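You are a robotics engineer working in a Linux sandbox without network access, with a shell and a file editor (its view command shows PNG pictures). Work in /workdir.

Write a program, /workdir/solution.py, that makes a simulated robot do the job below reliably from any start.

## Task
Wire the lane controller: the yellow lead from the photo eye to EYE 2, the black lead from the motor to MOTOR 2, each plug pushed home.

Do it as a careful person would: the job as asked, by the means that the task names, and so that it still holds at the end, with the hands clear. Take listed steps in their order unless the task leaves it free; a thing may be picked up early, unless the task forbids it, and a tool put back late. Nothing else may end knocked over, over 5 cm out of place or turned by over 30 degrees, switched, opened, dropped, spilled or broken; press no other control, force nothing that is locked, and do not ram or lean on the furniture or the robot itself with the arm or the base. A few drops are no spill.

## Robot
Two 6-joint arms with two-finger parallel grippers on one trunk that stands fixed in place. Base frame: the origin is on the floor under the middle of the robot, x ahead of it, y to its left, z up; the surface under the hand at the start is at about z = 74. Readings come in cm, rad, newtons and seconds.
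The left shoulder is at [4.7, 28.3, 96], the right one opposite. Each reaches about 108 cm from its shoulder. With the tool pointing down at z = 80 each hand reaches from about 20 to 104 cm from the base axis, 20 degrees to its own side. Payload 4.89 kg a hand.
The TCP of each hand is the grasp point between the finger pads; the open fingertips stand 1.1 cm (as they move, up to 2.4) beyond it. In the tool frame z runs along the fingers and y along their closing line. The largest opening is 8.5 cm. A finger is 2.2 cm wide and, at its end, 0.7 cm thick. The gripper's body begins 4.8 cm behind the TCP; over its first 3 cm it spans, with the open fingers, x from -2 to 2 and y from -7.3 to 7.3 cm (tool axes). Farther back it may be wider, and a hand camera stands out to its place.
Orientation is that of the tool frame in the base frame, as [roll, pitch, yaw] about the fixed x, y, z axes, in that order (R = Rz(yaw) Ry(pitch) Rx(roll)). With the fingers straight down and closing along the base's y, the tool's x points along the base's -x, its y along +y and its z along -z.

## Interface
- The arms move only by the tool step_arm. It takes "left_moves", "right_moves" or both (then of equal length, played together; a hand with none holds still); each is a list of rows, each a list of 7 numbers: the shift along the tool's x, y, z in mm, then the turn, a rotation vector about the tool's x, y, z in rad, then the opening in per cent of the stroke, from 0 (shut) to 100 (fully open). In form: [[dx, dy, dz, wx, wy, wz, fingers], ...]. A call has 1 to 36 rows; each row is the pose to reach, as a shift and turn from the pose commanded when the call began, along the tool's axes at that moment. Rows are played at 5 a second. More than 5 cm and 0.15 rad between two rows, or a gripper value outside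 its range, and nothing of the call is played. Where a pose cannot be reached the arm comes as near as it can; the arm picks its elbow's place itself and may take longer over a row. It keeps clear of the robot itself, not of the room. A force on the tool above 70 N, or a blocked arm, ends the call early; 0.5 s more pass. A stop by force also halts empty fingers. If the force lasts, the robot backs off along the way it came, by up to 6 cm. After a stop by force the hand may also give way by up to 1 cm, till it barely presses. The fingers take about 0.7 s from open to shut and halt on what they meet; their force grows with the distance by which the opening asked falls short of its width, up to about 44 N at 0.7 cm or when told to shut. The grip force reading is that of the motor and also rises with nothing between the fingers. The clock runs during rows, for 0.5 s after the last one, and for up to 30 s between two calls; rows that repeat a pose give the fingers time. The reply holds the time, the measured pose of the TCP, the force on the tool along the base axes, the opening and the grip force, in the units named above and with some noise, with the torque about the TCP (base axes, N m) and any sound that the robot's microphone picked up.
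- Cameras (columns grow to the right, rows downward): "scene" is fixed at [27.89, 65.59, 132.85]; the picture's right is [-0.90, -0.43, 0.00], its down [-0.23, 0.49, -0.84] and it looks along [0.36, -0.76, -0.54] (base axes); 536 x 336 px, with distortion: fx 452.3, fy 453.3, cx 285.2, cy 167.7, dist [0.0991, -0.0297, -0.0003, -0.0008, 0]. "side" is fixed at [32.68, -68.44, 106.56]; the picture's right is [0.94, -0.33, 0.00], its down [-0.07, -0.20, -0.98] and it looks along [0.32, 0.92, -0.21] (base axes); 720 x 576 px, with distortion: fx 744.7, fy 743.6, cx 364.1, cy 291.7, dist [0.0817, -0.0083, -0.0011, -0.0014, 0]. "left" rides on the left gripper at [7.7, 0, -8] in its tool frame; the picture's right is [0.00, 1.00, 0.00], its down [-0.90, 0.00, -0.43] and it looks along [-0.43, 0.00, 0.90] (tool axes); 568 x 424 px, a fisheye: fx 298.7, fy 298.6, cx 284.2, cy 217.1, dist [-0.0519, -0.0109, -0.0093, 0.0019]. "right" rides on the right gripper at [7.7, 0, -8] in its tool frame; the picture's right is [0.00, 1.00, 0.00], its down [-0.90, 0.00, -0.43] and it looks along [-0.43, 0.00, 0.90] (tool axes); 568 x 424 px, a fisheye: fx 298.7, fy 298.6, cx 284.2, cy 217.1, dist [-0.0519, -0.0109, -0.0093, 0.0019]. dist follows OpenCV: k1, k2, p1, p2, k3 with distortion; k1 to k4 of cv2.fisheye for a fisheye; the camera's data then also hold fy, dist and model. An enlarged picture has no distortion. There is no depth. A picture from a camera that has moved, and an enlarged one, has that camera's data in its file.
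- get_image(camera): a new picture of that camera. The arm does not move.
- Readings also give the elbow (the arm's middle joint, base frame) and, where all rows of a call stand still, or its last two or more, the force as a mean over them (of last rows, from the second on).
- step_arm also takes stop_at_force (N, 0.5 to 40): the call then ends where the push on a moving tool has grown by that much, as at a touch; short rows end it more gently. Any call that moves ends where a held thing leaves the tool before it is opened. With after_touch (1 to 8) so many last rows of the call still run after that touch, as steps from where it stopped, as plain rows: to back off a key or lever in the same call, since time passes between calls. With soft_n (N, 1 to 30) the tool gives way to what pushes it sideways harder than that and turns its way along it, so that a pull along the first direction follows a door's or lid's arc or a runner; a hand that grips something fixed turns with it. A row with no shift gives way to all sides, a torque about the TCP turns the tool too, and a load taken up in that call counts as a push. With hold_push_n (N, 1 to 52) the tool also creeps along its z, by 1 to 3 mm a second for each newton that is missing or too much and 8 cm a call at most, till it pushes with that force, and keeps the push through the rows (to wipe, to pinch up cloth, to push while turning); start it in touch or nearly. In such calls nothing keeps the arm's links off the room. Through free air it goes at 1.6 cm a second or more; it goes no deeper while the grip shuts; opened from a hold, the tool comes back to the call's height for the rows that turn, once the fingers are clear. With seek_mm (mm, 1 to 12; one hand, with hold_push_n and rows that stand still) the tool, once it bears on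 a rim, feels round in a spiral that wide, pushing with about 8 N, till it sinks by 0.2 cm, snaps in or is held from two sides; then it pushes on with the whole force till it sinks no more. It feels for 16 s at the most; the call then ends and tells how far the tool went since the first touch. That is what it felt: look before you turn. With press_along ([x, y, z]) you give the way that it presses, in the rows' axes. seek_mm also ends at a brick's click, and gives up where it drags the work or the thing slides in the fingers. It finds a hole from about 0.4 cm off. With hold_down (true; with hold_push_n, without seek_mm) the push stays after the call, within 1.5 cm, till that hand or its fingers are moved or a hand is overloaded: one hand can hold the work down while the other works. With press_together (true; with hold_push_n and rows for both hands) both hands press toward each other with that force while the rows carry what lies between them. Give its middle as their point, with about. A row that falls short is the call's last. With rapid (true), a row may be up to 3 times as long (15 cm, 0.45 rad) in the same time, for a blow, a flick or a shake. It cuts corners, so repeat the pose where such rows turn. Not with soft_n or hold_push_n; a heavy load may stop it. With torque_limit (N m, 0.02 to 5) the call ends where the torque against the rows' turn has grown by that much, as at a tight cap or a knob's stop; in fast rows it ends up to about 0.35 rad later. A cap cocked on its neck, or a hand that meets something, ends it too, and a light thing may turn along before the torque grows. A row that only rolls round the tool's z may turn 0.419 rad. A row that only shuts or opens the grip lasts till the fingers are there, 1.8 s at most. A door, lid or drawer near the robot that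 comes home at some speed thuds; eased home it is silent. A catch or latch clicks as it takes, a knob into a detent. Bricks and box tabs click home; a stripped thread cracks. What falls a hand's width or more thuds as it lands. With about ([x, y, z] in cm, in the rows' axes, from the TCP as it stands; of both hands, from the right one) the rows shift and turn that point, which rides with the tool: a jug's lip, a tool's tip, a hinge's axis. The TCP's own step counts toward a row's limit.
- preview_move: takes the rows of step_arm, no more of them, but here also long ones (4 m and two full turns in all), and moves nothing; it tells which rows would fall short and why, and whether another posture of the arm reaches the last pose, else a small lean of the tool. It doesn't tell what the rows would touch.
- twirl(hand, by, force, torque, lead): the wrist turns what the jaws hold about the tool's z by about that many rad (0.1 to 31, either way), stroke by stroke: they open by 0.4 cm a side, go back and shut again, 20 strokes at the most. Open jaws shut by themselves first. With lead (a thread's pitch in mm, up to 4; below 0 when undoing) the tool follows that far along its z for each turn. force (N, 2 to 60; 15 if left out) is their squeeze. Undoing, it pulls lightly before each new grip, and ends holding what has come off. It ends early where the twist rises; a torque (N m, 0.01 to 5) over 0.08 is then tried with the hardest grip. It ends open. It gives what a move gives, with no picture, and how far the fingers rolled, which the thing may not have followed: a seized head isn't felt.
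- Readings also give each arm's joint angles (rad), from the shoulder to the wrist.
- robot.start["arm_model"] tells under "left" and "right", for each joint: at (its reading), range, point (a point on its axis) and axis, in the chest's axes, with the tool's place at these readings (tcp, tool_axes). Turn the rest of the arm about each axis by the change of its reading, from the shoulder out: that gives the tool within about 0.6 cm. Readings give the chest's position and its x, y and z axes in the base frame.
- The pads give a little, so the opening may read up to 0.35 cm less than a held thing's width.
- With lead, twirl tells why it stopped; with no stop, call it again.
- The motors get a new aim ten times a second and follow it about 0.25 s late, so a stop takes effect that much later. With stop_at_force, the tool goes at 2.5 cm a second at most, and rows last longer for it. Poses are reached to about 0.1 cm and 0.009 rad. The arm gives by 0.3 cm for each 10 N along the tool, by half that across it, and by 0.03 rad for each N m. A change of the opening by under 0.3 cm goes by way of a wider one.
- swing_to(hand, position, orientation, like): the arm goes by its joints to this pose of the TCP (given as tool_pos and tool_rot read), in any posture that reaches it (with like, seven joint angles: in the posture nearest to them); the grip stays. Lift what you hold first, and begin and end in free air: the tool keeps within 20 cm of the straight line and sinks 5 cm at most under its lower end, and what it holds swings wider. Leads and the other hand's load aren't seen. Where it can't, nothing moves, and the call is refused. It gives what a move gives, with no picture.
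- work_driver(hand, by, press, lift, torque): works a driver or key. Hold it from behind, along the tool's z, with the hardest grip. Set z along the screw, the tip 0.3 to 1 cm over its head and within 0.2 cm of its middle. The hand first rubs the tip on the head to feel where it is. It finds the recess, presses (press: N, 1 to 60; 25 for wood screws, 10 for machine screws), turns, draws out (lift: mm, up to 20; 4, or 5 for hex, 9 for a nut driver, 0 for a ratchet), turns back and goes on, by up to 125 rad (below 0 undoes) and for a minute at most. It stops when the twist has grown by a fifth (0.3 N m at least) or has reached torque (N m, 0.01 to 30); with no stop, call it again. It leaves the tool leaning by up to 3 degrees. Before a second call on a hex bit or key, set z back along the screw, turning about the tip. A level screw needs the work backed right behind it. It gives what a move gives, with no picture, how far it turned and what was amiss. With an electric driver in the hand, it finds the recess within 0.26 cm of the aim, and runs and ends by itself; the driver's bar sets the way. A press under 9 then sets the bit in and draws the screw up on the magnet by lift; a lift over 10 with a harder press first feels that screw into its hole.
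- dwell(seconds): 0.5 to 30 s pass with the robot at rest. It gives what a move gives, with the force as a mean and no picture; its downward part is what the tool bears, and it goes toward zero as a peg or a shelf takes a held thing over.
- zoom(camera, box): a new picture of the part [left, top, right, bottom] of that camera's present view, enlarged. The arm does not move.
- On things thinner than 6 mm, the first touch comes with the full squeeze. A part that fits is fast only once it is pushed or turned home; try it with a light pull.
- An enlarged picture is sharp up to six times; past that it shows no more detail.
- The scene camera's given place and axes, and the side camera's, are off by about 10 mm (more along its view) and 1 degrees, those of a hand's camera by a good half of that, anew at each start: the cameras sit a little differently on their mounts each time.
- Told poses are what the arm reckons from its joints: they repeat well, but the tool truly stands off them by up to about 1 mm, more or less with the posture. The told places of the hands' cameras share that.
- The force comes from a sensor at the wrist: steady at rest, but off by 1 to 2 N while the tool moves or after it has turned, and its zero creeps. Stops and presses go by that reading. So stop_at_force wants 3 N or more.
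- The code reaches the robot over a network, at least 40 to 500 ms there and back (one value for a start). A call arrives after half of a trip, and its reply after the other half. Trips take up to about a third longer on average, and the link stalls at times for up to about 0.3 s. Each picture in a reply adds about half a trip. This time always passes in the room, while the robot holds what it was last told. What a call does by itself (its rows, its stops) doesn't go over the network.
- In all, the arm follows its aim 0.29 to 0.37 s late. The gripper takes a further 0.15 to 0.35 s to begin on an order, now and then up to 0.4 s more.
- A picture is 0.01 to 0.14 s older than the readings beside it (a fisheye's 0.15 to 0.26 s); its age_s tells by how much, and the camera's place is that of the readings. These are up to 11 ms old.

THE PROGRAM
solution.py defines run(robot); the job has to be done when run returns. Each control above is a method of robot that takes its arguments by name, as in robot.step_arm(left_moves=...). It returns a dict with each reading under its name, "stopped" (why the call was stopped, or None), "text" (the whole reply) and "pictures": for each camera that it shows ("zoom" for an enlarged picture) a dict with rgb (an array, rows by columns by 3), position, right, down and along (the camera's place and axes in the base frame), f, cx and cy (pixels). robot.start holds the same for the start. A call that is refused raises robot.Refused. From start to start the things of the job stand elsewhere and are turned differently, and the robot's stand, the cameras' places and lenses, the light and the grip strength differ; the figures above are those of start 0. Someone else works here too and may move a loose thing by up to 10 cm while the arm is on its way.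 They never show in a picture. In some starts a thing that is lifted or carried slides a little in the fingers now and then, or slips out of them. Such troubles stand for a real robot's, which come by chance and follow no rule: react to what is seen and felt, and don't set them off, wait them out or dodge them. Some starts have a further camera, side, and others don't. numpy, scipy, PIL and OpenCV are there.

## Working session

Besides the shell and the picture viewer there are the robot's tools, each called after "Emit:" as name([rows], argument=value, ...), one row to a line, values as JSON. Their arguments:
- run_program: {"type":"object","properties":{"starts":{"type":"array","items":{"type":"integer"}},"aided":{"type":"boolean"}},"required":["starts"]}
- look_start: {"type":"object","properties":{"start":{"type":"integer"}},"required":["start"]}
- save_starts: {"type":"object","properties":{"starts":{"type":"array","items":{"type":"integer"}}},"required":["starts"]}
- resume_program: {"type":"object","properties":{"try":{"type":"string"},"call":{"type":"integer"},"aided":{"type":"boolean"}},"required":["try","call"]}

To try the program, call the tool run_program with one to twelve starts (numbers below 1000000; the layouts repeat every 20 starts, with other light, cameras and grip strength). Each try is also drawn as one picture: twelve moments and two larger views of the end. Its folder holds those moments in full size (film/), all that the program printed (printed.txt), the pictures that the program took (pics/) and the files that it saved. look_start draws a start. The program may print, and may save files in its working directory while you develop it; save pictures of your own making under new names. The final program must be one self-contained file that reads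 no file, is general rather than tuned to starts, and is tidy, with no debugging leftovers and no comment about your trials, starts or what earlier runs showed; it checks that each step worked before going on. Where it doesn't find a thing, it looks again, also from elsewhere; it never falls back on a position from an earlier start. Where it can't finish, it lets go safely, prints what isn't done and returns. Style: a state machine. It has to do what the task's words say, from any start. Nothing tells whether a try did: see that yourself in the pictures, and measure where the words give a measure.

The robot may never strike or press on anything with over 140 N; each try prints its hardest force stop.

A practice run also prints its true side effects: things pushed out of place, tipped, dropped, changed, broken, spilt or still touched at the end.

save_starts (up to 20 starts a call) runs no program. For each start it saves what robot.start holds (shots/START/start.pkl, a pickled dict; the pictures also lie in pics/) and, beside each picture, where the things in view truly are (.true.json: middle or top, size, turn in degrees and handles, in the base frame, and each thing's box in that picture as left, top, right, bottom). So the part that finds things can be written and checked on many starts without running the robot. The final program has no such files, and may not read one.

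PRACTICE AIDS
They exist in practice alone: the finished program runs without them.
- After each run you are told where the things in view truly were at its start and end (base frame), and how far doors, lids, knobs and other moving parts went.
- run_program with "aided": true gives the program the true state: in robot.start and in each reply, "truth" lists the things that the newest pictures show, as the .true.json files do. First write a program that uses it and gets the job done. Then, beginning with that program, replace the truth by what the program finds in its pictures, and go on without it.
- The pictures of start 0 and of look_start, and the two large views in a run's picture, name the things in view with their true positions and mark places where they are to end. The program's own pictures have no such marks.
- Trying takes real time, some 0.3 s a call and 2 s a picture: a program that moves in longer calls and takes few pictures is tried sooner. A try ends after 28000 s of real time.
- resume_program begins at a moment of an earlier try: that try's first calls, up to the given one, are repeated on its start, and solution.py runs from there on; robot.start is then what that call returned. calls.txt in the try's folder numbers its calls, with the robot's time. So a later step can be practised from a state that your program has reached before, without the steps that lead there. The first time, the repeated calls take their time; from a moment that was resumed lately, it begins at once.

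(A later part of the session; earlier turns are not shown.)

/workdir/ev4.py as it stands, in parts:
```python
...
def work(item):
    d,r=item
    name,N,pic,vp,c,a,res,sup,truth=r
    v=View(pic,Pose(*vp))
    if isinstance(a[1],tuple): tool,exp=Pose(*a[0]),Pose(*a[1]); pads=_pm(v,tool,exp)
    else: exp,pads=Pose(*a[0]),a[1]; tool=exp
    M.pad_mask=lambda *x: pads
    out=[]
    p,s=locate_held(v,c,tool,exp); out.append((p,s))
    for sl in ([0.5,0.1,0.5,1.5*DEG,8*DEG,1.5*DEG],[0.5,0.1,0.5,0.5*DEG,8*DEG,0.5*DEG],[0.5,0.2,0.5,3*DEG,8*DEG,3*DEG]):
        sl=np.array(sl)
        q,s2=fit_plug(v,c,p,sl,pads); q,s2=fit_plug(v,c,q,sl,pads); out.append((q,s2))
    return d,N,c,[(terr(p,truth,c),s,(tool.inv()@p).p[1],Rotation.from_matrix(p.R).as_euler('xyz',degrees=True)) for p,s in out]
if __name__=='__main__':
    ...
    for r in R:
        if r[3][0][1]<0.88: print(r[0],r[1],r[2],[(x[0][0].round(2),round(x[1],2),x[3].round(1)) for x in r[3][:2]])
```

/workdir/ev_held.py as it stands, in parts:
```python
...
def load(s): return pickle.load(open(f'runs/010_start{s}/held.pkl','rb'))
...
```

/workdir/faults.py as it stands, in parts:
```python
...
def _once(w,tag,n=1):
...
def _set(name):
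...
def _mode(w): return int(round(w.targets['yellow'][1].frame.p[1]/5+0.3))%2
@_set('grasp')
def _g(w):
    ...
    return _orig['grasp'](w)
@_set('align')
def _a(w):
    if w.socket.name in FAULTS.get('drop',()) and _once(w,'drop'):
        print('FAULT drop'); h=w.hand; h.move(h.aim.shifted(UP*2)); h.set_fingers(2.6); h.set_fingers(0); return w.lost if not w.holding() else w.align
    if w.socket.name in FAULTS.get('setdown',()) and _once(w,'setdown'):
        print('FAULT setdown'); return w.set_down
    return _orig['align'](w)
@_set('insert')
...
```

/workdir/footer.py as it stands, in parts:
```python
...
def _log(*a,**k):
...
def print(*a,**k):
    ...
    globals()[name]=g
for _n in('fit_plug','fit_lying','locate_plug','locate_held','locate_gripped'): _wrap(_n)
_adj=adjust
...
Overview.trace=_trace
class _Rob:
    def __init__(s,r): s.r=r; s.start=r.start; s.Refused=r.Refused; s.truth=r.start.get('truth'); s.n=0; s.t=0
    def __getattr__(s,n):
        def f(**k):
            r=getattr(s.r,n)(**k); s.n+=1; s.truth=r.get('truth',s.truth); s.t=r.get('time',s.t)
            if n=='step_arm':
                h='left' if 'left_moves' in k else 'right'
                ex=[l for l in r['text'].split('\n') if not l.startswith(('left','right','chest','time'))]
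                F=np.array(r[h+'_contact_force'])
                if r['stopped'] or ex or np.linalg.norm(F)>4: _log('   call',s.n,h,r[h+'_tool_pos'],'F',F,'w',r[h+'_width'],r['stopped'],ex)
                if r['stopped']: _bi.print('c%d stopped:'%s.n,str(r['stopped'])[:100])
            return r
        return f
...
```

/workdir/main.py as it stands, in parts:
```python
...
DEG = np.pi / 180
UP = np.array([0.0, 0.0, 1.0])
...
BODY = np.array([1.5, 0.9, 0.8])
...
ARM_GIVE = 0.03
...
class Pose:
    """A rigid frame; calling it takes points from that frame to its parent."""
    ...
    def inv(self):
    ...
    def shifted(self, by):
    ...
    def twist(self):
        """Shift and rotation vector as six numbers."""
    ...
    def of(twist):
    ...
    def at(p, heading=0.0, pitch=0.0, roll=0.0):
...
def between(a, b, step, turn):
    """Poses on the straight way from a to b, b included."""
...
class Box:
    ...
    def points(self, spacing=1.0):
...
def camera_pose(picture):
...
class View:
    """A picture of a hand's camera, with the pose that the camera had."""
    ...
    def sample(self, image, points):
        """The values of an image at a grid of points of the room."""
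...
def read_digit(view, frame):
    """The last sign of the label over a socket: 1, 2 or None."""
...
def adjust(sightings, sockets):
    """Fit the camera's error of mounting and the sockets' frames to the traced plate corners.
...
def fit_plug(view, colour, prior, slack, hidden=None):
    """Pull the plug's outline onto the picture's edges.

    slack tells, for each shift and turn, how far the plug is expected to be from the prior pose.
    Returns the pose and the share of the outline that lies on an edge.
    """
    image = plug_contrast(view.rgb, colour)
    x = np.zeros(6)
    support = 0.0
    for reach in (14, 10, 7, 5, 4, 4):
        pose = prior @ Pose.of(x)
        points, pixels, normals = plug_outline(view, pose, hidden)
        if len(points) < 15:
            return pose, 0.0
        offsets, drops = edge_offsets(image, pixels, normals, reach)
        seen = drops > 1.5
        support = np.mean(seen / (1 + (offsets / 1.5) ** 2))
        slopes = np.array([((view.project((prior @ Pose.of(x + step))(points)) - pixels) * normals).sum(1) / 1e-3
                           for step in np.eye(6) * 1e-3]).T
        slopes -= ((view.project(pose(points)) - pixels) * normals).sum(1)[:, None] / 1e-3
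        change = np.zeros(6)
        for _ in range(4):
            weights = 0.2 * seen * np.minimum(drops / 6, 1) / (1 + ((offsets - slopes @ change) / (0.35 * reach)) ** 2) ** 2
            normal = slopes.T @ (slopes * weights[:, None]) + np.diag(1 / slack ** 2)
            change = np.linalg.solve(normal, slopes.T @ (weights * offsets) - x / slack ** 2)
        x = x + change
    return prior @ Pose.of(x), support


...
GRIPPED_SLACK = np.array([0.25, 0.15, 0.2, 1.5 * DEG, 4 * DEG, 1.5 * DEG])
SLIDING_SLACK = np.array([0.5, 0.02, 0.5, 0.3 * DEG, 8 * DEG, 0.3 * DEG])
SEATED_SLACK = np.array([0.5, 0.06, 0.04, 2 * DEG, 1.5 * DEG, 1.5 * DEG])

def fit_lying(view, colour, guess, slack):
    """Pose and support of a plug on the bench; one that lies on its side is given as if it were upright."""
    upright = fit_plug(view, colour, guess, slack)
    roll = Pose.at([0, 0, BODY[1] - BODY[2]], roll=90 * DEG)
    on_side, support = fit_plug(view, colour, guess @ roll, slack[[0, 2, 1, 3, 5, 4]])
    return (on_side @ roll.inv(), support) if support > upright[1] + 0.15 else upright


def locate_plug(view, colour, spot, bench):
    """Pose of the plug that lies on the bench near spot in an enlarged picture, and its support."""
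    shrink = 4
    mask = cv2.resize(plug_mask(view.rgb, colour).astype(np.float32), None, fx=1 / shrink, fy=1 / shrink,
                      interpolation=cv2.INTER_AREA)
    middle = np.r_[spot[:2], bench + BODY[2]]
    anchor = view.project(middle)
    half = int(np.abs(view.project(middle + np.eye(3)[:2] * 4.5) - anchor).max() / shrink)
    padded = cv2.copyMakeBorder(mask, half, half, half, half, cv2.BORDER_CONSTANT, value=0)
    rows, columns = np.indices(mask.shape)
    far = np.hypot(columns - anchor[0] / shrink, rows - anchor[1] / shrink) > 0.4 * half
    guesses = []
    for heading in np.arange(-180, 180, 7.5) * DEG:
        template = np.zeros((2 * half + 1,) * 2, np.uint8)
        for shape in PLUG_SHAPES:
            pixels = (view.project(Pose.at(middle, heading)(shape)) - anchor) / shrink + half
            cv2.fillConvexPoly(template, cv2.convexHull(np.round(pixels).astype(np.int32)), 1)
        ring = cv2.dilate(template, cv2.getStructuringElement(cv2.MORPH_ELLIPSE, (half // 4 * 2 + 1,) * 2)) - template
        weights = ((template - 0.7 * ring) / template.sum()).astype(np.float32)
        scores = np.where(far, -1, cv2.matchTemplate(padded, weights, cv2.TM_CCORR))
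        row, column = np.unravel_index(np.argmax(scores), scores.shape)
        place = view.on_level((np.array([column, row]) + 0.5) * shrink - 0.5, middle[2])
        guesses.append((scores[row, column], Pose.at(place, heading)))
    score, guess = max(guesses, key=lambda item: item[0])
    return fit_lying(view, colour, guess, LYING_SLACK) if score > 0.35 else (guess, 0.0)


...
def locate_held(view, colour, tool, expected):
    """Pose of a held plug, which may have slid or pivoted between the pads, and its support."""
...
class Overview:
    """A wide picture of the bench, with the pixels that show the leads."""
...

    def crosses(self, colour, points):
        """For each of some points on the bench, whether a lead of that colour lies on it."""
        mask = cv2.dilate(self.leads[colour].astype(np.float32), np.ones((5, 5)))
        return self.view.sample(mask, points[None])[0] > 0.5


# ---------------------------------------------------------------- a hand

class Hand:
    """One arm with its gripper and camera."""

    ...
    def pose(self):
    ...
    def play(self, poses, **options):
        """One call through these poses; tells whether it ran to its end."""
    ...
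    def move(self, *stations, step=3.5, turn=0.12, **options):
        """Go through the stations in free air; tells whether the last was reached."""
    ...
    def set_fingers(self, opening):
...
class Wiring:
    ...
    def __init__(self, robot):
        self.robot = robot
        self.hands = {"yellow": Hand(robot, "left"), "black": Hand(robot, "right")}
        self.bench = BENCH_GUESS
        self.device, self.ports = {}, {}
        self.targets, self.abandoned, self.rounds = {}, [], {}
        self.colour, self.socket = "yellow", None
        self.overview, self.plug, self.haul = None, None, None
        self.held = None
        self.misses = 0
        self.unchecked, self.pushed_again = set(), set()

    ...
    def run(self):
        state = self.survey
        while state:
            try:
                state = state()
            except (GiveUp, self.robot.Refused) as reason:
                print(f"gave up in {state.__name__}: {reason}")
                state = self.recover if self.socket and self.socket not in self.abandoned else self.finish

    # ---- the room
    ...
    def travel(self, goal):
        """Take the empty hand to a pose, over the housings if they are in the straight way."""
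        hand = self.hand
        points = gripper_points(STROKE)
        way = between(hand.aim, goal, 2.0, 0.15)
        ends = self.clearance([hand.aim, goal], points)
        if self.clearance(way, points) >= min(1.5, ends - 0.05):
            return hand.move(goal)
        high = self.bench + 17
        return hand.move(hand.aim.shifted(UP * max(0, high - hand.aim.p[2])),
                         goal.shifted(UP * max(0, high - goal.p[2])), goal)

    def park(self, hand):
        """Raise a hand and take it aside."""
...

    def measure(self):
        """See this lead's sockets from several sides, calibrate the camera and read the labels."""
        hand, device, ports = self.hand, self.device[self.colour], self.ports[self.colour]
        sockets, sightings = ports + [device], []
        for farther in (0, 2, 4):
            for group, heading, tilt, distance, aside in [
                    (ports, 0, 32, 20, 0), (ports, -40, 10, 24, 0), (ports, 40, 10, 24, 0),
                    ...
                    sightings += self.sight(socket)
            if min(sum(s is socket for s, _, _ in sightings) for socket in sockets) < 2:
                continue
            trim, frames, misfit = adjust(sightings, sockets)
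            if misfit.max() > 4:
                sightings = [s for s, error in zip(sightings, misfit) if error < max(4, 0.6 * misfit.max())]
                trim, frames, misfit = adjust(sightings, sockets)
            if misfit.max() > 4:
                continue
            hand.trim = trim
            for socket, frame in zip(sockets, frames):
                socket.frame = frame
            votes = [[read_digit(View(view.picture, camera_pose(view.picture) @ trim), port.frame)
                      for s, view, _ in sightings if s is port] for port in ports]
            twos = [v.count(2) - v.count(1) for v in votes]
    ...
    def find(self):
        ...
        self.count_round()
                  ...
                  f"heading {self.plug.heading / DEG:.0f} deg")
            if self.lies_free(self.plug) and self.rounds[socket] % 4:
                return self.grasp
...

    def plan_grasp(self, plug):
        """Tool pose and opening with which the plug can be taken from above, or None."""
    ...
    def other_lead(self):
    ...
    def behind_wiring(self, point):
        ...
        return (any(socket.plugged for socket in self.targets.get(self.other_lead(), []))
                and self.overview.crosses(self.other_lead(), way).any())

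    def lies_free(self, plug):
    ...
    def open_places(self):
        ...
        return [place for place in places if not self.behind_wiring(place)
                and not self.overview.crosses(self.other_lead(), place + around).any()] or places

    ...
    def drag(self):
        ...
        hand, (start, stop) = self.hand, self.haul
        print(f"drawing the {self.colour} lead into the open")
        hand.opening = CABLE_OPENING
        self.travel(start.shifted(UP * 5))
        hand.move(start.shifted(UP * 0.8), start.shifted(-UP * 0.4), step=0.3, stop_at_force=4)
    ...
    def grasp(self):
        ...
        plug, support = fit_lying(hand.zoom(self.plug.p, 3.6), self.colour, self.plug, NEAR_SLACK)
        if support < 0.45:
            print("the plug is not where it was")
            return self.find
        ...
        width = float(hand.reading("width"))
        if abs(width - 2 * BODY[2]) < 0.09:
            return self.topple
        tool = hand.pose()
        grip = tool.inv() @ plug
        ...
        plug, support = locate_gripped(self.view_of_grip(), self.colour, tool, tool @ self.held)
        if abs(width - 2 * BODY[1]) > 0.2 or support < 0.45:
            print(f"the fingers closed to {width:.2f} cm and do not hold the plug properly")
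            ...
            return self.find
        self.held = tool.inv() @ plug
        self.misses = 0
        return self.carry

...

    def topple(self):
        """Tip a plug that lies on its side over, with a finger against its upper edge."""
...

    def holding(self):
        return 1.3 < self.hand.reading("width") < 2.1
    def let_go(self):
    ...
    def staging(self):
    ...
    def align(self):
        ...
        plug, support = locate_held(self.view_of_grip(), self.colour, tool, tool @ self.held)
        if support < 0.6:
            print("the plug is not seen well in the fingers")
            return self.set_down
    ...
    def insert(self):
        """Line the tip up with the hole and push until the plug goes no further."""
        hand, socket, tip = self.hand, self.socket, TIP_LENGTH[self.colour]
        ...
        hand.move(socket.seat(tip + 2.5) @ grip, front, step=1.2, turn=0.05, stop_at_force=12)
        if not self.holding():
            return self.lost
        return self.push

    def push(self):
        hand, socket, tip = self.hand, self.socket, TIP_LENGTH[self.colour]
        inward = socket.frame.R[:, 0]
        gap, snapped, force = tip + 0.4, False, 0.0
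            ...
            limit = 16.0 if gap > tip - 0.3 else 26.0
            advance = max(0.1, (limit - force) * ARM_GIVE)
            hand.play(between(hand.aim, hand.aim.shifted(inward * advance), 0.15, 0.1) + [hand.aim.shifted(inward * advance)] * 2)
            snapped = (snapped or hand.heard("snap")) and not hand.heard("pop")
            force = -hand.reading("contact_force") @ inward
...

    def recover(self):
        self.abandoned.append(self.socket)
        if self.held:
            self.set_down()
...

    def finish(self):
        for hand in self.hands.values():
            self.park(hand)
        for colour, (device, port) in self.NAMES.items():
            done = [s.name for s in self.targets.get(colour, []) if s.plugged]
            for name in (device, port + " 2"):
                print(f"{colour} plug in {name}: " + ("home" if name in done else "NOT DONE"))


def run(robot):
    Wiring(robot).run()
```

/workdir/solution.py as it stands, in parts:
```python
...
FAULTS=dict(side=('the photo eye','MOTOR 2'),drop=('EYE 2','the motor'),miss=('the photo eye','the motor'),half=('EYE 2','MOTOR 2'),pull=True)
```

```bash
cd /workdir && python3 - <<'EOF'
s=open('ev4.py').read()
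a=s.index("    p,s=locate_held"); b=s.index("    return d,N,c,")
s=s[:a]+"""    for sl in ([0.5,0.02,0.5,0.3*DEG,8*DEG,0.3*DEG],[0.5,0.1,0.5,1.5*DEG,8*DEG,1.5*DEG],[0.5,0.1,0.5,1*DEG,8*DEG,0.7*DEG]):
        M.SLIDING_SLACK=np.array(sl); out.append(locate_held(v,c,tool,exp))
    q,s2=out[0]; sl=np.array([0.5,0.1,0.5,1.5*DEG,8*DEG,1.5*DEG])
    q,s2=fit_plug(v,c,q,sl,pads); q,s2=fit_plug(v,c,q,sl,pads); out.append((q,s2))
"""+s[b:]
s=s.replace("r[3][:2]])","r[3][1:2]+r[3][3:]])").replace("if r[3][0][1]<0.88:","if r[3][1][1]<0.89 or np.linalg.norm(r[3][1][0][0]-r[3][3][0][0])>0.07:")
open('ev4.py','w').write(s)
EOF
time python3 ev4.py
```

```text
yellow 0 52 mean [ 0.06 -0.01 -0.  ] sd [0.1  0.11 0.09] max [0.23 0.23 0.31] sup 0.925 0.77
yellow 1 52 mean [ 0.07 -0.02 -0.01] sd [0.09 0.11 0.08] max [0.23 0.23 0.19] sup 0.942 0.79
yellow 2 52 mean [ 0.07 -0.02 -0.01] sd [0.09 0.11 0.08] max [0.23 0.23 0.19] sup 0.941 0.79
yellow 3 52 mean [ 0.07 -0.02 -0.01] sd [0.09 0.11 0.08] max [0.23 0.23 0.19] sup 0.942 0.79
black 0 49 mean [ 0.08 -0.01 -0.13] sd [0.12 0.11 0.09] max [0.33 0.19 0.25] sup 0.917 0.77
black 1 49 mean [ 0.08 -0.01 -0.13] sd [0.1  0.11 0.08] max [0.2  0.21 0.17] sup 0.938 0.88
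black 2 49 mean [ 0.08 -0.01 -0.13] sd [0.1  0.11 0.08] max [0.2  0.2  0.17] sup 0.938 0.88
black 3 49 mean [ 0.08 -0.01 -0.13] sd [0.1  0.11 0.08] max [0.2  0.21 0.17] sup 0.937 0.88
012_start1008 7 yellow [(array([ 0.26,  0.08, -0.  ]), np.float64(0.79), array([ 0.2, -3.2,  0.1])), (array([ 0.26,  0.08, -0.  ]), np.float64(0.79), array([ 0.2, -3.2,  0.1]))]
012_start1014 7 yellow [(array([-0.12, -0.02,  0.03]), np.float64(0.88), array([ 0.2, -0.4,  0.1])), (array([-0.12, -0.02,  0.03]), np.float64(0.88), array([ 0.2, -0.4,  0.1]))]
012_start1016 27 black [(array([ 0.01,  0.12, -0.02]), np.float64(0.88), array([-0.2,  1.2,  0.2])), (array([ 0.  ,  0.12, -0.01]), np.float64(0.88), array([-0.2,  1.3,  0.2]))]
real	1m30.456s
user	2m49.946s
sys	0m0.895s
```

```bash
cd /workdir && cp main.py main_v4.py && python3 - <<'EOF'
s=open('main.py').read()
s=s.replace("SLIDING_SLACK = np.array([0.5, 0.02, 0.5, 0.3 * DEG, 8 * DEG, 0.3 * DEG])","SLIDING_SLACK = np.array([0.5, 0.1, 0.5, 1.5 * DEG, 8 * DEG, 1.5 * DEG])")
old=s[s.index("    def crosses(self"):s.index("# ---------------------------------------------------------------- a hand")]
new='''    def crosses(self, colour, points):
        """Does a stretch of the lead of that colour lie on any of some points on the bench?"""
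        fringe = cv2.dilate((self.any_lead & ~self.leads[colour]).astype(np.uint8), np.ones((5, 5)))
        mask = cv2.dilate((self.leads[colour] & (fringe == 0)).astype(np.uint8), np.ones((5, 5)))
        _, labels, stats, _ = cv2.connectedComponentsWithStats(mask)
        stretches = mask * (stats[:, 2:4].max(1) > 25)[labels]
        return self.view.sample(stretches.astype(np.float32), points[None]).max() > 0.5


'''
s=s.replace(old,new)
s=s.replace("self.overview.crosses(self.other_lead(), way).any())","self.overview.crosses(self.other_lead(), way))")
s=s.replace("self.overview.crosses(self.other_lead(), place + around).any()] or places","self.overview.crosses(self.other_lead(), place + around)] or places")
open('main.py','w').write(s)
EOF
cat > t_cross.py <<'EOF'
import json,numpy as np,cv2,main as M,main_v4 as O
from PIL import Image
def pic(f):
    j=json.load(open(f+'.json')); j['rgb']=np.array(Image.open(f+'.png').convert('RGB')); return j
for f,p in [('249',[70.4,10.23,74.74]),('261',[61.81,6.06,74.75]),('272',[62.52,12.81,74.73]),('283',[55.97,5.9,74.74]),('294',[63.81,15.25,74.74]),('305',[59.57,6.09,74.74]),('315',[62.84,10.37,74.73])]:
    P=pic(f'runs/013_start2000/pics/{f}_left')
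    out=[]
    for m in (O,M):
        v=m.View(P,m.camera_pose(P)@m.Pose.of(np.r_[-0.34,0.04,0.38,np.radians([0.24,0.29,0.03])]))
        o=m.Overview(v,74.1,[])
        way=np.linspace(p,[63.7,8.5,74.74],100); way2=np.linspace(p,[63.7,-12,74.74],100)
        out.append((np.any(o.crosses('black',way)),np.any(o.crosses('black',way2))))
    print(f,out)
EOF
python3 t_cross.py
```

```text
249 [(np.False_, np.True_), (np.False_, np.True_)]
261 [(np.True_, np.True_), (np.False_, np.True_)]
272 [(np.True_, np.True_), (np.False_, np.True_)]
283 [(np.True_, np.True_), (np.False_, np.True_)]
294 [(np.True_, np.True_), (np.False_, np.True_)]
305 [(np.True_, np.True_), (np.False_, np.True_)]
315 [(np.False_, np.True_), (np.False_, np.True_)]
```

```bash
cd /workdir && python3 - <<'EOF'
s=open('main.py').read()
old=s[s.index("    def crosses(self"):s.index("# ---------------------------------------------------------------- a hand")]
new='''    def crosses(self, colour, points):
        """Does a stretch of the lead of that colour lie on any of some points on the bench?"""
        yellow, black = (self.leads[name].astype(np.uint8) for name in ("yellow", "black"))
        black[cv2.dilate(yellow, np.ones((5, 5))) > 0] = 0  # the yellow lead's shadow
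        mask = cv2.dilate(yellow if colour == "yellow" else black, np.ones((5, 5)))
        _, labels, stats, _ = cv2.connectedComponentsWithStats(mask)
        stretches = mask * (stats[:, 2:4].max(1) > 25)[labels]
        return self.view.sample(stretches.astype(np.float32), points[None]).max() > 0.5


'''
s=s.replace(old,new)
open('main.py','w').write(s)
EOF
python3 t_cross.py; grep -v "digit\|   call" runs/013_start2015/log.txt | cut -c1-170 | sed -n 150,215p
```

```text
249 [(np.False_, np.True_), (np.False_, np.True_)]
261 [(np.True_, np.True_), (np.False_, np.True_)]
272 [(np.True_, np.True_), (np.False_, np.True_)]
283 [(np.True_, np.True_), (np.False_, np.True_)]
294 [(np.True_, np.True_), (np.False_, np.True_)]
305 [(np.True_, np.True_), (np.False_, np.True_)]
315 [(np.False_, np.True_), (np.False_, np.True_)]
   #58 locate_plug [66.83 -7.28 74.73] rpy [-0.1  0.1 17.8] sup 0.69 | true [66.7, -7.2, 74.8] yaw 18.0 tilt 90 ft [74.0, 75.6] err [ 0.01 -0.12 -0.06] (0.2s)
   #59 trace 35.5 cm [64.4 -8.  74.2] -> [ 74.6 -26.5  74.2] (0.16s)
black plug for MOTOR 2 at [66.83 -7.28 74.73], heading 18 deg
[drag] call 207 t 421
   haul [61.6  -9.08 76.33] rpy [ 180.     0.  -160.1] [ 63.  -13.   76.3]
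drawing the black lead into the open
[find] call 214 t 444
   #60 locate_plug [ 68.12 -10.78  74.72] rpy [ 0.1 -0.1 15.9] sup 0.76 | true [68.0, -10.7, 74.8] yaw 16.0 tilt 90 ft [74.0, 75.6] err [ 0.   -0.11 -0.08] (0.2s)
   #61 trace 35.5 cm [ 65.7 -11.5  74.2] -> [ 74.7 -26.5  74.2] (0.15s)
black plug for MOTOR 2 at [ 68.12 -10.78  74.72], heading 16 deg
[grasp] call 217 t 446
   #62 fit_lying [ 68.32 -10.8   74.57] rpy [ 0.1 -1.7 15.9] sup 0.90 | true [68.0, -10.7, 74.8] yaw 16.0 tilt 90 ft [74.0, 75.6] err [ 0.2  -0.13 -0.24] (0.1s)
   #63 locate_gripped [ 68.39 -10.87  74.58] rpy [ 0.  -2.1 16.4] sup 0.83 d [ 0.05 -0.14  0.01] [ 0.  -0.4  0.5] | true [68.0, -10.8, 74.8] yaw 16.0 tilt 90 ft [74.0, 75
[carry] call 222 t 457
[align] call 223 t 461
   #64 locate_held [68.88 -8.87 78.09] rpy [-0.   1.6  0.3] sup 0.94 d [-0.11 -0.03  0.12] [0.  1.6 0.1] | true [68.7, -8.7, 78.2] yaw 0.0 tilt 88 ft [77.3, 79.1] err [ 0
[insert] call 224 t 461
[push] call 225 t 466
pushed with 26 N to -0.07 cm from home, and it snapped in
[check] call 233 t 484
   #65 fit_plug [77.58 -8.92 77.95] rpy [-1.  -1.9 -0.2] sup 0.62 | true [77.4, -8.8, 78.0] yaw 0.0 tilt 89 ft [77.2, 78.8] err [ 0.06 -0.12 -0.05] (0.0s)
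the plug in MOTOR 2 stands -0.09 cm from home
FAULT pull
[inspect] call 242 t 506
[check] call 242 t 506
   #66 fit_plug [77.55 23.81 78.15] rpy [0.2 0.  0.4] sup 0.77 | true [77.5, 24.0, 78.0] yaw 0.0 tilt 90 ft [77.2, 78.8] err [ 0.1  -0.19  0.15] (0.0s)
the plug in the photo eye stands -0.02 cm from home
[inspect] call 244 t 509
[check] call 244 t 509
   #67 fit_plug [76.24  3.29 78.19] rpy [ 0.5 -0.1  1.1] sup 0.19 | true [75.5, 4.2, 74.8] yaw -17.0 tilt 90 ft [74.0, 75.6] err [ 0.79 -0.91  3.39] (0.0s)
no plug in EYE 2
[find] call 246 t 512
   #68 locate_plug [75.63  3.94 74.79] rpy [  1.   -0.8 -16.9] sup 0.95 | true [75.5, 4.2, 74.8] yaw -17.0 tilt 90 ft [74.0, 75.6] err [ 0.18 -0.27 -0.01] (0.1s)
   #69 trace 35.5 cm [73.3  4.6 74.2] -> [75.6 25.5 74.2] (0.15s)
yellow plug for EYE 2 at [75.63  3.94 74.79], heading -17 deg
[drag] call 249 t 516
   haul [70.46  5.42 76.33] rpy [-180.     0.   164.5] [62.9  4.1 76.3]
drawing the yellow lead into the open
[find] call 256 t 539
   #70 locate_plug [66.73  1.01 74.77] rpy [  0.1  -0.4 -45. ] sup 0.98 | true [66.7, 1.2, 74.8] yaw -45.0 tilt 90 ft [74.0, 75.6] err [ 0.07 -0.22 -0.03] (0.1s)
   #71 trace 35.5 cm [65.   2.8 74.2] -> [75.7 25.5 74.2] (0.16s)
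yellow plug for EYE 2 at [66.73  1.01 74.77], heading -45 deg
[drag] call 259 t 542
   haul [62.86  4.9  76.33] rpy [180.   0. 135.] [63.7 11.4 76.3]
drawing the yellow lead into the open
[find] call 266 t 565
   #72 locate_plug [67.48  7.64 74.76] rpy [ -0.1  -0.1 -31.2] sup 0.98 | true [67.4, 7.8, 74.8] yaw -31.0 tilt 90 ft [74.0, 75.6] err [ 0.12 -0.19 -0.04] (0.2s)
   #73 trace 35.5 cm [65.3  9.  74.2] -> [76.  25.4 74.2] (0.16s)
yellow plug for EYE 2 at [67.48  7.64 74.76], heading -31 deg
[drag] call 269 t 568
   haul [62.7  10.47 76.33] rpy [180.    0.  148.8] [57.7  4.8 76.3]
drawing the yellow lead into the open
[find] call 276 t 592
   #74 locate_plug [60.92  0.74 74.74] rpy [ -0.5  -0.1 -59.4] sup 0.98 | true [60.9, 1.0, 74.8] yaw -59.0 tilt 90 ft [74.0, 75.6] err [ 0.04 -0.3  -0.06] (0.1s)
   #75 trace 35.5 cm [59.6  2.9 74.2] -> [75.8 25.5 74.2] (0.14s)
yellow plug for EYE 2 at [60.92  0.74 74.74], heading -59 deg
[grasp] call 279 t 594
   #76 fit_lying [60.85  0.72 74.87] rpy [  0.1  -0.8 -59.3] sup 0.98 | true [60.9, 1.0, 74.8] yaw -59.0 tilt 90 ft [74.0, 75.6] err [-0.02 -0.33  0.07] (0.1s)
   #77 locate_gripped [60.66  0.65 74.91] rpy [  0.6  -1.2 -58.5] sup 0.96 d [-0.04 -0.13  0.04] [ 0.6 -0.4  0.8] | true [60.7, 0.9, 74.8] yaw -58.0 tilt 91 ft [74.0, 75.
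[carry] call 284 t 606
[align] call 285 t 611
   #78 locate_held [68.51  3.36 78.17] rpy [-0.1  0.1 -0.3] sup 0.94 d [-0.1   0.    0.01] [ 0.   0.2 -0.1] | true [68.5, 3.6, 78.1] yaw -1.0 tilt 89 ft [77.3, 78.9] err 
[insert] call 286 t 611
[push] call 287 t 617
pushed with 24 N to -0.06 cm from home, and it snapped in
[check] call 295 t 635
```

```bash
cd /workdir && python3 - <<'EOF'
s=open('main.py').read()
s=s.replace("        self.misses = 0\n        self.unchecked, self.pushed_again","        self.fumbles, self.misses = 0, 0\n        self.unchecked, self.pushed_again")
s=s.replace("if self.lies_free(self.plug) and self.rounds[socket] % 4:","if self.lies_free(self.plug) and self.fumbles < 3:")
s=s.replace("""        print(f"drawing the {self.colour} lead into the open")
""","""        print(f"drawing the {self.colour} lead into the open")
        self.fumbles = 0
""")
s=s.replace("""        hand = self.hand
        plan = self.plan_grasp(self.plug)
        if plan is None:
""","""        hand = self.hand
        self.fumbles += 1
        plan = self.plan_grasp(self.plug)
        if plan is None:
""")
s=s.replace("""        self.held = tool.inv() @ plug
        self.misses = 0
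        return self.carry""","""        self.held = tool.inv() @ plug
        self.fumbles, self.misses = 0, 0
        return self.carry""")
open('main.py','w').write(s)
f=open('faults.py').read()
a=f.index("@_set('grasp')"); b=f.index("@_set('align')")
f=f[:a]+f[b:]
f=f.replace("""def _a(w):
""","""def _a(w):
    if w.socket.name in FAULTS.get('side',()) and _once(w,'side'):
        print('FAULT roll and release'); h=w.hand; g=w.held.inv(); st=w.staging().shifted([-3,0,0]); sg=-h.sign
        h.move(st.shifted(UP*4)@g,Pose.at(st.p+UP*4,0,0,sg*65*DEG)@g,Pose.at(st.p+UP*0.9,0,0,sg*65*DEG)@g,step=1.5,stop_at_force=8)
        h.set_fingers(3.0); w.held=None; h.move(h.aim@Pose([0,0,-4]),step=0.8); h.move(h.aim.shifted(UP*10)); return w.find
""")
open('faults.py','w').write(f)
EOF
(cat main.py footer.py faults.py; echo "FAULTS=dict(side=('the photo eye','EYE 2','the motor','MOTOR 2'))") > solution.py
```

```text
(no output)
```

Emit:
run_program(starts=[2000,2015], aided=true)

```text
start 2000: the program ran to its end; ended at 348 s after 189 calls; force stops 0; side effects: none; picture: runs/014_start2000/film.png
truly, at the start (base frame, cm): yellow lead middle [50.9, 19.0, 74.3]; yellow plug middle [63.5, 21.1, 74.8], turned -119.0 degrees; yellow plug middle [55.6, 7.1, 74.8], turned -119.0 degrees; black lead middle [57.8, -9.1, 74.3]; black plug middle [67.7, -18.1, 74.8], turned -90.0 degrees; black plug middle [67.7, -0.1, 74.8], turned -90.0 degrees
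truly, at the end (base frame, cm): yellow lead middle [63.3, 18.9, 76.5]; yellow plug middle [72.5, 29.0, 78.0], turned -90.0 degrees; yellow plug middle [72.5, 8.5, 78.0], turned -90.0 degrees; black lead middle [62.5, -11.9, 76.0]; black plug middle [72.4, -20.0, 78.0], turned -90.0 degrees; black plug middle [72.4, -3.8, 78.0], turned -90.0 degrees
c33 FAULT roll and release
c68 FAULT roll and release
c121 FAULT roll and release
c156 FAULT roll and release

start 2015: the program ran to its end; ended at 425 s after 199 calls; force stops 0; side effects: none; picture: runs/014_start2015/film.png
truly, at the start (base frame, cm): yellow lead middle [54.7, 16.9, 74.3]; yellow plug middle [67.0, 20.4, 74.8], turned -113.0 degrees; yellow plug middle [60.7, 5.7, 74.8], turned -113.0 degrees; black lead middle [52.0, -9.6, 74.3]; black plug middle [62.9, -17.2, 74.8], turned -83.0 degrees; black plug middle [60.7, 0.6, 74.8], turned -83.0 degrees
truly, at the end (base frame, cm): yellow lead middle [68.3, 13.9, 76.6]; yellow plug middle [77.5, 24.0, 78.0], turned -90.0 degrees; yellow plug middle [77.5, 3.5, 78.0], turned -90.0 degrees; black lead middle [67.5, -16.9, 76.0]; black plug middle [77.4, -25.0, 78.0], turned -90.0 degrees; black plug middle [77.4, -8.8, 78.0], turned -90.0 degrees
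c33 FAULT roll and release
c68 FAULT roll and release
c75 drawing the yellow lead into the open
c77 stopped: stopped in row 20 (left hand): the force on the tool changed by as much as was asked; the commanded 
c131 FAULT roll and release
c166 FAULT roll and release
```

```bash
cd /workdir && for d in runs/014*; do grep -A8 "FAULT" $d/log.txt | grep "FAULT\|locate_plug\|call" | grep -v "^\[" | cut -c1-170; done; python3 mont.py view/a.png 1 1400 runs/014_start2015/film.png
```

```text
FAULT roll and release
   #7 locate_plug [60.65 27.38 74.82] rpy [ 0.5 -0.2 -5.8] sup 0.96 | true [60.7, 27.4, 74.8] yaw -6.0 tilt 90 ft [74.0, 75.6] err [-0.   -0.02  0.02] (0.1s)
   #9 locate_plug [55.68  7.15 74.83] rpy [ -0.4  -0.1 -32.4] sup 0.95 | true [55.7, 7.2, 74.8] yaw -32.0 tilt 90 ft [74.0, 75.6] err [ 0.02 -0.07  0.03] (0.1s)
FAULT roll and release
   #19 locate_plug [59.38  6.6  74.85] rpy [  0.   -0.  -47.2] sup 0.94 | true [59.4, 6.6, 74.8] yaw -47.0 tilt 90 ft [74.0, 75.6] err [ 0.02 -0.03  0.05] (0.1s)
FAULT roll and release
   #31 locate_plug [67.74 -0.08 74.59] rpy [0.1 0.3 4.6] sup 0.76 | true [67.7, -0.2, 74.8] yaw 4.0 tilt 90 ft [74.0, 75.6] err [-0.08  0.11 -0.21] (0.2s)
   #33 locate_plug [ 61.43 -19.44  74.58] rpy [ -0.1   0.4 -11. ] sup 0.89 | true [61.4, -19.4, 74.8] yaw -11.0 tilt 90 ft [74.0, 75.6] err [-0.09 -0.01 -0.22] (0.1s)
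FAULT roll and release
   #43 locate_plug [60.63 -1.75 74.56] rpy [ 0.2 -0.1 25.1] sup 0.68 | true [60.6, -1.9, 74.8] yaw 25.0 tilt 90 ft [74.0, 75.6] err [-0.08  0.1  -0.24] (0.2s)
FAULT roll and release
   #7 locate_plug [65.07 22.51 74.89] rpy [  0.3  -0.4 -12.8] sup 0.95 | true [65.1, 22.7, 74.8] yaw -13.0 tilt 90 ft [74.0, 75.6] err [ 0.02 -0.2   0.09] (0.1s)
   #9 locate_plug [60.71  5.49 74.9 ] rpy [ -0.2  -0.2 -21.4] sup 0.96 | true [60.7, 5.7, 74.8] yaw -21.0 tilt 90 ft [74.0, 75.6] err [ 0.06 -0.23  0.1 ] (0.1s)
FAULT roll and release
   #19 locate_plug [64.66  1.66 74.88] rpy [  0.1   0.1 -48.6] sup 0.95 | true [64.6, 1.8, 74.8] yaw -49.0 tilt 90 ft [74.0, 75.6] err [ 0.1  -0.18  0.08] (0.1s)
   call 77 left [61.05, 5.81, 76.46] F [-0.4 -0.2  0.4] w 2.6 stopped in row 20 (left hand): the force on the tool changed by as much as was asked; the commanded pose now
FAULT roll and release
   call 133 right [65.42, -27.07, 79.88] F [-3.3  2.3 -0.2] w 3.0 None []
   #33 locate_plug [ 66.11 -23.76  74.63] rpy [-0.8  0.3  2.8] sup 0.96 | true [66.0, -23.6, 74.8] yaw 3.0 tilt 90 ft [74.0, 75.6] err [-0.02 -0.17 -0.17] (0.1s)
   #35 locate_plug [61.11 -0.06 74.65] rpy [-0.1  0.3 36.6] sup 0.74 | true [61.0, 0.0, 74.8] yaw 36.0 tilt 90 ft [74.0, 75.6] err [ 0.01 -0.13 -0.15] (0.1s)
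FAULT roll and release
   call 169 right [64.47, -14.47, 81.43] F [-3.9  2.3 -0.2] w 3.0 None []
   #45 locate_plug [65.44 -6.58 74.65] rpy [ 0.8  0.  29.1] sup 0.69 | true [65.3, -6.5, 74.8] yaw 29.0 tilt 90 ft [74.0, 75.6] err [ 0.03 -0.15 -0.15] (0.2s)
```

```bash
cd /workdir && for k in fit_lying locate_gripped; do echo $k; cat runs/01[1-4]*/log.txt | grep "$k" | sed 's/.*sup \([0-9.]*\).*/\1/' | sort -n | head -8 | tr '\n' ' '; echo; done; cat runs/01[1-4]*/log.txt | grep -c "not where\|no room\|do not hold"; python3 - <<'EOF'
s=open('main.py').read()
# on-side handling out
a=s.index("def fit_lying("); b=s.index("def locate_plug(")
s=s[:a]+s[b:]
s=s.replace("fit_lying(","fit_plug(")
a=s.index("    def topple("); b=s.index("    def holding(")
s=s[:a]+s[b:]
s=s.replace("""        if abs(width - 2 * BODY[2]) < 0.09:
            return self.topple
""","")
s=s.replace("if abs(width - 2 * BODY[1]) > 0.2 or support < 0.45:","if abs(width - 2 * BODY[1]) > 0.15 or support < 0.45:")
open('main.py','w').write(s)
EOF
cat runs/01[0-4]*/log.txt | grep -o " w [0-9.]* " | sort | uniq -c | sort -k3 -n | head -30; awk 'length>120{print FILENAME": "FNR": "length}' main.py; python3 -m pyflakes main.py 2>&1 | head
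```

```text
fit_lying
0.88 0.88 0.88 0.90 0.90 0.91 0.91 0.92 
locate_gripped
0.68 0.77 0.79 0.79 0.79 0.80 0.81 0.81 
0
     42  w 1.78 
    163  w 1.79 
    226  w 1.8 
     84  w 1.81 
      3  w 2.55 
      1  w 2.56 
      5  w 2.59 
      3  w 2.6 
      1  w 2.61 
      5  w 2.64 
      1  w 2.65 
      2  w 3.0 
      1  w 3.15 
      1  w 3.16 
      1  w 3.17 
      2  w 3.2 
      1  w 3.24 
      1  w 4.68 
      1  w 8.51 
      1  w 8.52 
main.py: 413: 124
main.py: 1072: 130
python3.13: No module named pyflakes
```

```bash
cd /workdir && python3 - <<'EOF'
s=open('main.py').read()
def rep(a,b):
    global s
    assert s.count(a)==1,(s.count(a),a)
    s=s.replace(a,b)
rep("""        if support < 0.45:
            print("the plug is not where it was")""","""        if support < 0.6:
            print("the plug is not where it was")""")
rep("""            weights = 0.2 * seen * np.minimum(drops / 6, 1) / (1 + ((offsets - slopes @ change) / (0.35 * reach)) ** 2) ** 2
""","""            misfit = (offsets - slopes @ change) / (0.35 * reach)
            weights = 0.2 * seen * np.minimum(drops / 6, 1) / (1 + misfit ** 2) ** 2
""")
rep("""            advance = max(0.1, (limit - force) * ARM_GIVE)
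            hand.play(between(hand.aim, hand.aim.shifted(inward * advance), 0.15, 0.1) + [hand.aim.shifted(inward * advance)] * 2)
""","""            deeper = hand.aim.shifted(inward * max(0.1, (limit - force) * ARM_GIVE))
            hand.play(between(hand.aim, deeper, 0.15, 0.1) + [deeper] * 2)
""")
rep('''        """Line the tip up with the hole and push until the plug goes no further."""''','''        """Line the tip up just before the hole, a little aside if it has missed before."""''')
rep('''    def push(self):
''','''    def push(self):
        """Push in short steps, each sized to the force allowed, until the plug goes no further."""
''')
rep("""        if not self.holding():
            return self.lost
        return self.push
""","""        return self.push if self.holding() else self.lost
""")
rep("""                state = self.recover if self.socket and self.socket not in self.abandoned else self.finish
""","""                if state == self.finish:
                    state = self.report
                elif self.socket and self.socket not in self.abandoned:
                    state = self.recover
                else:
                    state = self.finish
""")
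rep("""    def recover(self):
        self.abandoned""",'''    def recover(self):
        """Leave the socket in hand undone and go on with the others."""
        self.abandoned''')
rep("""    def finish(self):
        for hand in self.hands.values():
            self.park(hand)
""",'''    def finish(self):
        """Let go and take both hands clear."""
        if self.held:
            self.let_go()
        for hand in self.hands.values():
            self.park(hand)
        return self.report

    def report(self):
''')
rep("""            if min(sum(s is socket for s, _, _ in sightings) for socket in sockets) < 2:
                continue
            trim, frames, misfit = adjust(sightings, sockets)
            if misfit.max() > 4:
                sightings = [s for s, error in zip(sightings, misfit) if error < max(4, 0.6 * misfit.max())]
                trim, frames, misfit = adjust(sightings, sockets)
            if misfit.max() > 4:
                continue
            hand.trim = trim
            for socket, frame in zip(sockets, frames):
                socket.frame = frame
            votes = [[read_digit(View(view.picture, camera_pose(view.picture) @ trim), port.frame)
""","""            if not self.calibrate(sightings, sockets):
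                continue
            votes = [[read_digit(View(view.picture, camera_pose(view.picture) @ hand.trim), port.frame)
""")
rep('''    def measure(self):
''','''    def calibrate(self, sightings, sockets):
        """Set the camera's trim and the sockets' frames, if at least two sightings of each agree."""
        while all(sum(seen is socket for seen, _, _ in sightings) >= 2 for socket in sockets):
            trim, frames, misfit = adjust(sightings, sockets)
            if misfit.max() < 4:
                self.hand.trim = trim
                for socket, frame in zip(sockets, frames):
                    socket.frame = frame
                return True
            del sightings[np.argmax(misfit)]
        return False

    def measure(self):
''')
open('main.py','w').write(s)
f=open('footer.py').read()
f=f.replace("'fit_lying',","").replace(" topple","")
if '_mv=' not in f:
    f=f.replace("class _Rob:","""_mv=Hand.move
def _move(self,*a,**k):
    goal=a[-1]; r=_mv(self,*a,**k); d=(goal.inv()@self.pose()).twist()
    _log('   mv',r,(self.pose().p-goal.p).round(2),np.degrees(d[3:]).round(2)); return r
Hand.move=_move
class _Rob:""")
open('footer.py','w').write(f)
EOF
cat runs/01*/log.txt | grep -i "short\|reach" | cut -c1-300 | head; cat main.py footer.py > solution.py
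```

```text
(no output)
```

Emit:
run_program(starts=[3002,3011,3013], aided=false)

```text
start 3002: the program ran to its end; ended at 234 s after 146 calls; force stops 0; side effects: none; picture: runs/015_start3002/film.png
truly, at the start (base frame, cm): yellow lead middle [62.4, 13.3, 74.3]; yellow plug middle [74.1, 18.3, 74.8], turned -106.0 degrees; yellow plug middle [69.8, 2.9, 74.8], turned -106.0 degrees; black lead middle [72.3, -13.9, 74.3]; black plug middle [85.1, -18.1, 74.8], turned -66.0 degrees; black plug middle [77.8, -1.6, 74.8], turned -66.0 degrees
truly, at the end (base frame, cm): yellow lead middle [73.4, 13.7, 76.5]; yellow plug middle [82.5, 24.0, 78.0], turned -90.0 degrees; yellow plug middle [82.5, 3.5, 78.0], turned -90.0 degrees; black lead middle [72.5, -16.9, 76.0]; black plug middle [82.4, -25.0, 78.0], turned -90.0 degrees; black plug middle [82.4, -8.8, 78.0], turned -90.0 degrees
c88 drawing the black lead into the open
c90 stopped: stopped in row 20 (right hand): the force on the tool changed by as much as was asked; the commanded

start 3011: the program ran to its end; ended at 299 s after 147 calls; force stops 0; side effects: none; picture: runs/015_start3011/film.png
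truly, at the start (base frame, cm): yellow lead middle [58.7, 9.2, 74.4]; yellow plug middle [62.4, 21.4, 74.8], turned -55.0 degrees; yellow plug middle [71.3, 8.3, 74.9], turned -55.0 degrees; black lead middle [61.1, -3.6, 74.4]; black plug middle [68.5, -14.7, 74.8], turned -105.0 degrees; black plug middle [73.0, 2.6, 74.8], turned -104.0 degrees
truly, at the end (base frame, cm): yellow lead middle [68.4, 13.6, 76.4]; yellow plug middle [77.5, 24.0, 78.0], turned -90.0 degrees; yellow plug middle [77.5, 3.5, 78.0], turned -90.0 degrees; black lead middle [67.5, -16.9, 76.0]; black plug middle [77.4, -25.0, 78.0], turned -90.0 degrees; black plug middle [77.4, -8.8, 78.0], turned -90.0 degrees
c111 drawing the black lead into the open
c113 stopped: stopped in row 20 (right hand): the force on the tool changed by as much as was asked; the commanded

start 3013: the program ran to its end; ended at 247 s after 146 calls; force stops 0; side effects: none; picture: runs/015_start3013/film.png
truly, at the start (base frame, cm): yellow lead middle [71.0, 13.2, 74.3]; yellow plug middle [82.7, 18.3, 74.8], turned -105.0 degrees; yellow plug middle [78.5, 2.9, 74.8], turned -105.0 degrees; black lead middle [63.7, -9.3, 74.3]; black plug middle [76.5, -13.2, 74.8], turned -65.0 degrees; black plug middle [69.0, 3.1, 74.8], turned -65.0 degrees
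truly, at the end (base frame, cm): yellow lead middle [73.4, 13.7, 76.4]; yellow plug middle [82.5, 24.0, 78.0], turned -90.0 degrees; yellow plug middle [82.5, 3.5, 78.0], turned -90.0 degrees; black lead middle [72.5, -16.9, 76.0]; black plug middle [82.4, -25.0, 78.0], turned -90.0 degrees; black plug middle [82.4, -8.8, 78.0], turned -90.0 degrees
c27 drawing the yellow lead into the open
c29 stopped: stopped in row 21 (left hand): the force on the tool changed by as much as was asked; the commanded
```

```bash
cd /workdir && grep " mv \|^\[\|pushed\|stands" runs/015_start3002/log.txt | cut -c1-100 | sed -n 1,140p
```

```text
[survey] call 0 t 0
   mv True [-0.03  0.02 -0.01] [-0.09  0.11 -0.02]
   mv True [-0.05 -0.04 -0.01] [-0.07  0.02  0.29]
   mv True [-0.1  -0.02 -0.01] [ 0.03 -0.11  0.32]
   mv True [-0.05 -0.01  0.04] [ 0.   -0.1  -0.19]
[measure] call 6 t 10
   mv True [-0.02 -0.02 -0.07] [-0.07 -0.09  0.31]
   mv True [-0.02  0.01 -0.  ] [ 0.2   0.09 -0.04]
   mv True [-0.04  0.03 -0.08] [ 0.22 -0.03  0.08]
   mv True [-0.01  0.   -0.05] [ 0.3   0.09 -0.03]
   mv True [-0.02  0.06  0.04] [-0.13  0.2   0.12]
   mv True [-0.06 -0.02 -0.04] [-0.07 -0.    0.05]
[find] call 23 t 27
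   mv True [-0.04  0.01 -0.  ] [-0.09 -0.    0.17]
[grasp] call 27 t 30
   mv True [0.01 0.05 0.04] [ 0.07  0.22 -0.08]
   mv True [-0.07  0.05  0.01] [-0.06  0.22 -0.09]
[carry] call 32 t 39
   mv True [-0.    0.07  0.03] [-0.12  0.1   0.07]
[align] call 33 t 42
[insert] call 34 t 42
   mv True [-0.03  0.03  0.02] [-0.2   0.06  0.18]
[push] call 35 t 47
pushed with 25 N to -0.07 cm from home, and it snapped in
   mv True [ 0.02 -0.01  0.  ] [-0.33 -0.17  0.18]
[check] call 43 t 62
   mv True [ 0.02 -0.01 -0.03] [-0.08  0.1   0.05]
the plug in the photo eye stands 0.04 cm from home
[find] call 45 t 63
   mv True [-0.   -0.02 -0.  ] [ 0.09 -0.17 -0.07]
[grasp] call 48 t 66
   mv True [-0.05  0.08 -0.01] [-0.11 -0.07 -0.27]
   mv True [-0.03  0.08 -0.  ] [ 0.03 -0.07  0.2 ]
[carry] call 53 t 74
   mv True [-0.02  0.05  0.03] [ 0.12 -0.01  0.18]
[align] call 54 t 78
[insert] call 55 t 78
   mv True [ 0.01  0.04 -0.02] [-0.04 -0.03 -0.12]
[push] call 56 t 83
pushed with 27 N to -0.06 cm from home, and it snapped in
   mv True [-0.05  0.09  0.02] [-0.01  0.2  -0.01]
[check] call 64 t 98
   mv True [0.02 0.01 0.01] [-0.21  0.22 -0.02]
the plug in EYE 2 stands -0.01 cm from home
   mv True [ 0.02 -0.01 -0.04] [-0.09 -0.11  0.09]
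[measure] call 67 t 103
   mv True [-0.05 -0.08  0.03] [-0.16 -0.03  0.08]
   mv True [-0.02 -0.1   0.04] [-0.01 -0.31  0.14]
   mv True [-0.05 -0.    0.05] [0.11 0.09 0.08]
   mv True [-0.    0.   -0.01] [-0.01 -0.2   0.12]
   mv True [-0.03  0.01  0.03] [-0.07 -0.14  0.12]
   mv True [-0.05 -0.06 -0.01] [0.2  0.29 0.26]
[find] call 84 t 122
   mv True [-0.08 -0.01  0.06] [ 0.21  0.11 -0.13]
[drag] call 88 t 125
   mv True [-0.07 -0.01 -0.05] [-0.21 -0.    0.15]
   mv False [-0.02  0.01  0.5 ] [-0.21 -0.    0.15]
   mv True [-0.01 -0.03  0.04] [ 0.32 -0.   -0.25]
   mv True [ 0.01 -0.03  0.03] [ 0.32 -0.   -0.25]
[find] call 95 t 148
   mv True [-0.09  0.06  0.  ] [ 0.43 -0.29 -0.01]
[grasp] call 99 t 150
   mv True [-0.02 -0.09  0.02] [ 0.29 -0.01 -0.1 ]
   mv True [ 0.05 -0.    0.04] [ 0.26  0.1  -0.24]
[carry] call 104 t 160
   mv True [-0.05 -0.05 -0.03] [ 0.19  0.01 -0.16]
[align] call 105 t 163
[insert] call 106 t 163
   mv True [-0.06 -0.05 -0.  ] [ 0.14  0.05 -0.26]
[push] call 107 t 167
pushed with 27 N to -0.08 cm from home, and it snapped in
   mv True [-0.01 -0.01 -0.  ] [0.19 0.1  0.13]
[check] call 115 t 182
   mv True [ 0.01 -0.05  0.08] [ 0.09  0.1  -0.01]
the plug in the motor stands -0.13 cm from home
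[find] call 117 t 183
   mv True [-0.09 -0.   -0.04] [ 0.21 -0.11  0.01]
[grasp] call 120 t 186
   mv True [-0.02 -0.06 -0.05] [ 0.05 -0.13 -0.16]
   mv True [-0.11 -0.1  -0.09] [ 0.1  -0.13  0.04]
[carry] call 125 t 194
   mv True [-0.06 -0.04 -0.07] [ 0.18  0.04 -0.19]
[align] call 126 t 197
[insert] call 127 t 197
   mv True [-0.05 -0.11 -0.09] [ 0.2  -0.13 -0.21]
[push] call 128 t 202
pushed with 26 N to -0.09 cm from home, and it snapped in
   mv True [-0.06 -0.01 -0.08] [ 0.31 -0.07 -0.21]
[check] call 136 t 216
   mv True [-0.    0.04 -0.08] [ 0.23 -0.07 -0.33]
the plug in MOTOR 2 stands -0.10 cm from home
[inspect] call 138 t 218
[check] call 138 t 218
   mv True [ 0.   -0.03  0.04] [ 0.24 -0.07 -0.29]
the plug in the motor stands -0.09 cm from home
[inspect] call 140 t 220
   mv True [-0.04  0.01  0.03] [ 0.21 -0.06  0.03]
[check] call 141 t 224
   mv True [-0.03 -0.01  0.01] [0.05 0.1  0.28]
the plug in the photo eye stands -0.08 cm from home
[inspect] call 143 t 227
[check] call 143 t 227
   mv True [-0.04 -0.08  0.01] [-0.04 -0.01  0.21]
the plug in EYE 2 stands -0.03 cm from home
[inspect] call 145 t 229
[finish] call 145 t 229
   mv True [-0.01 -0.02 -0.03] [ 0.02 -0.11  0.32]
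```

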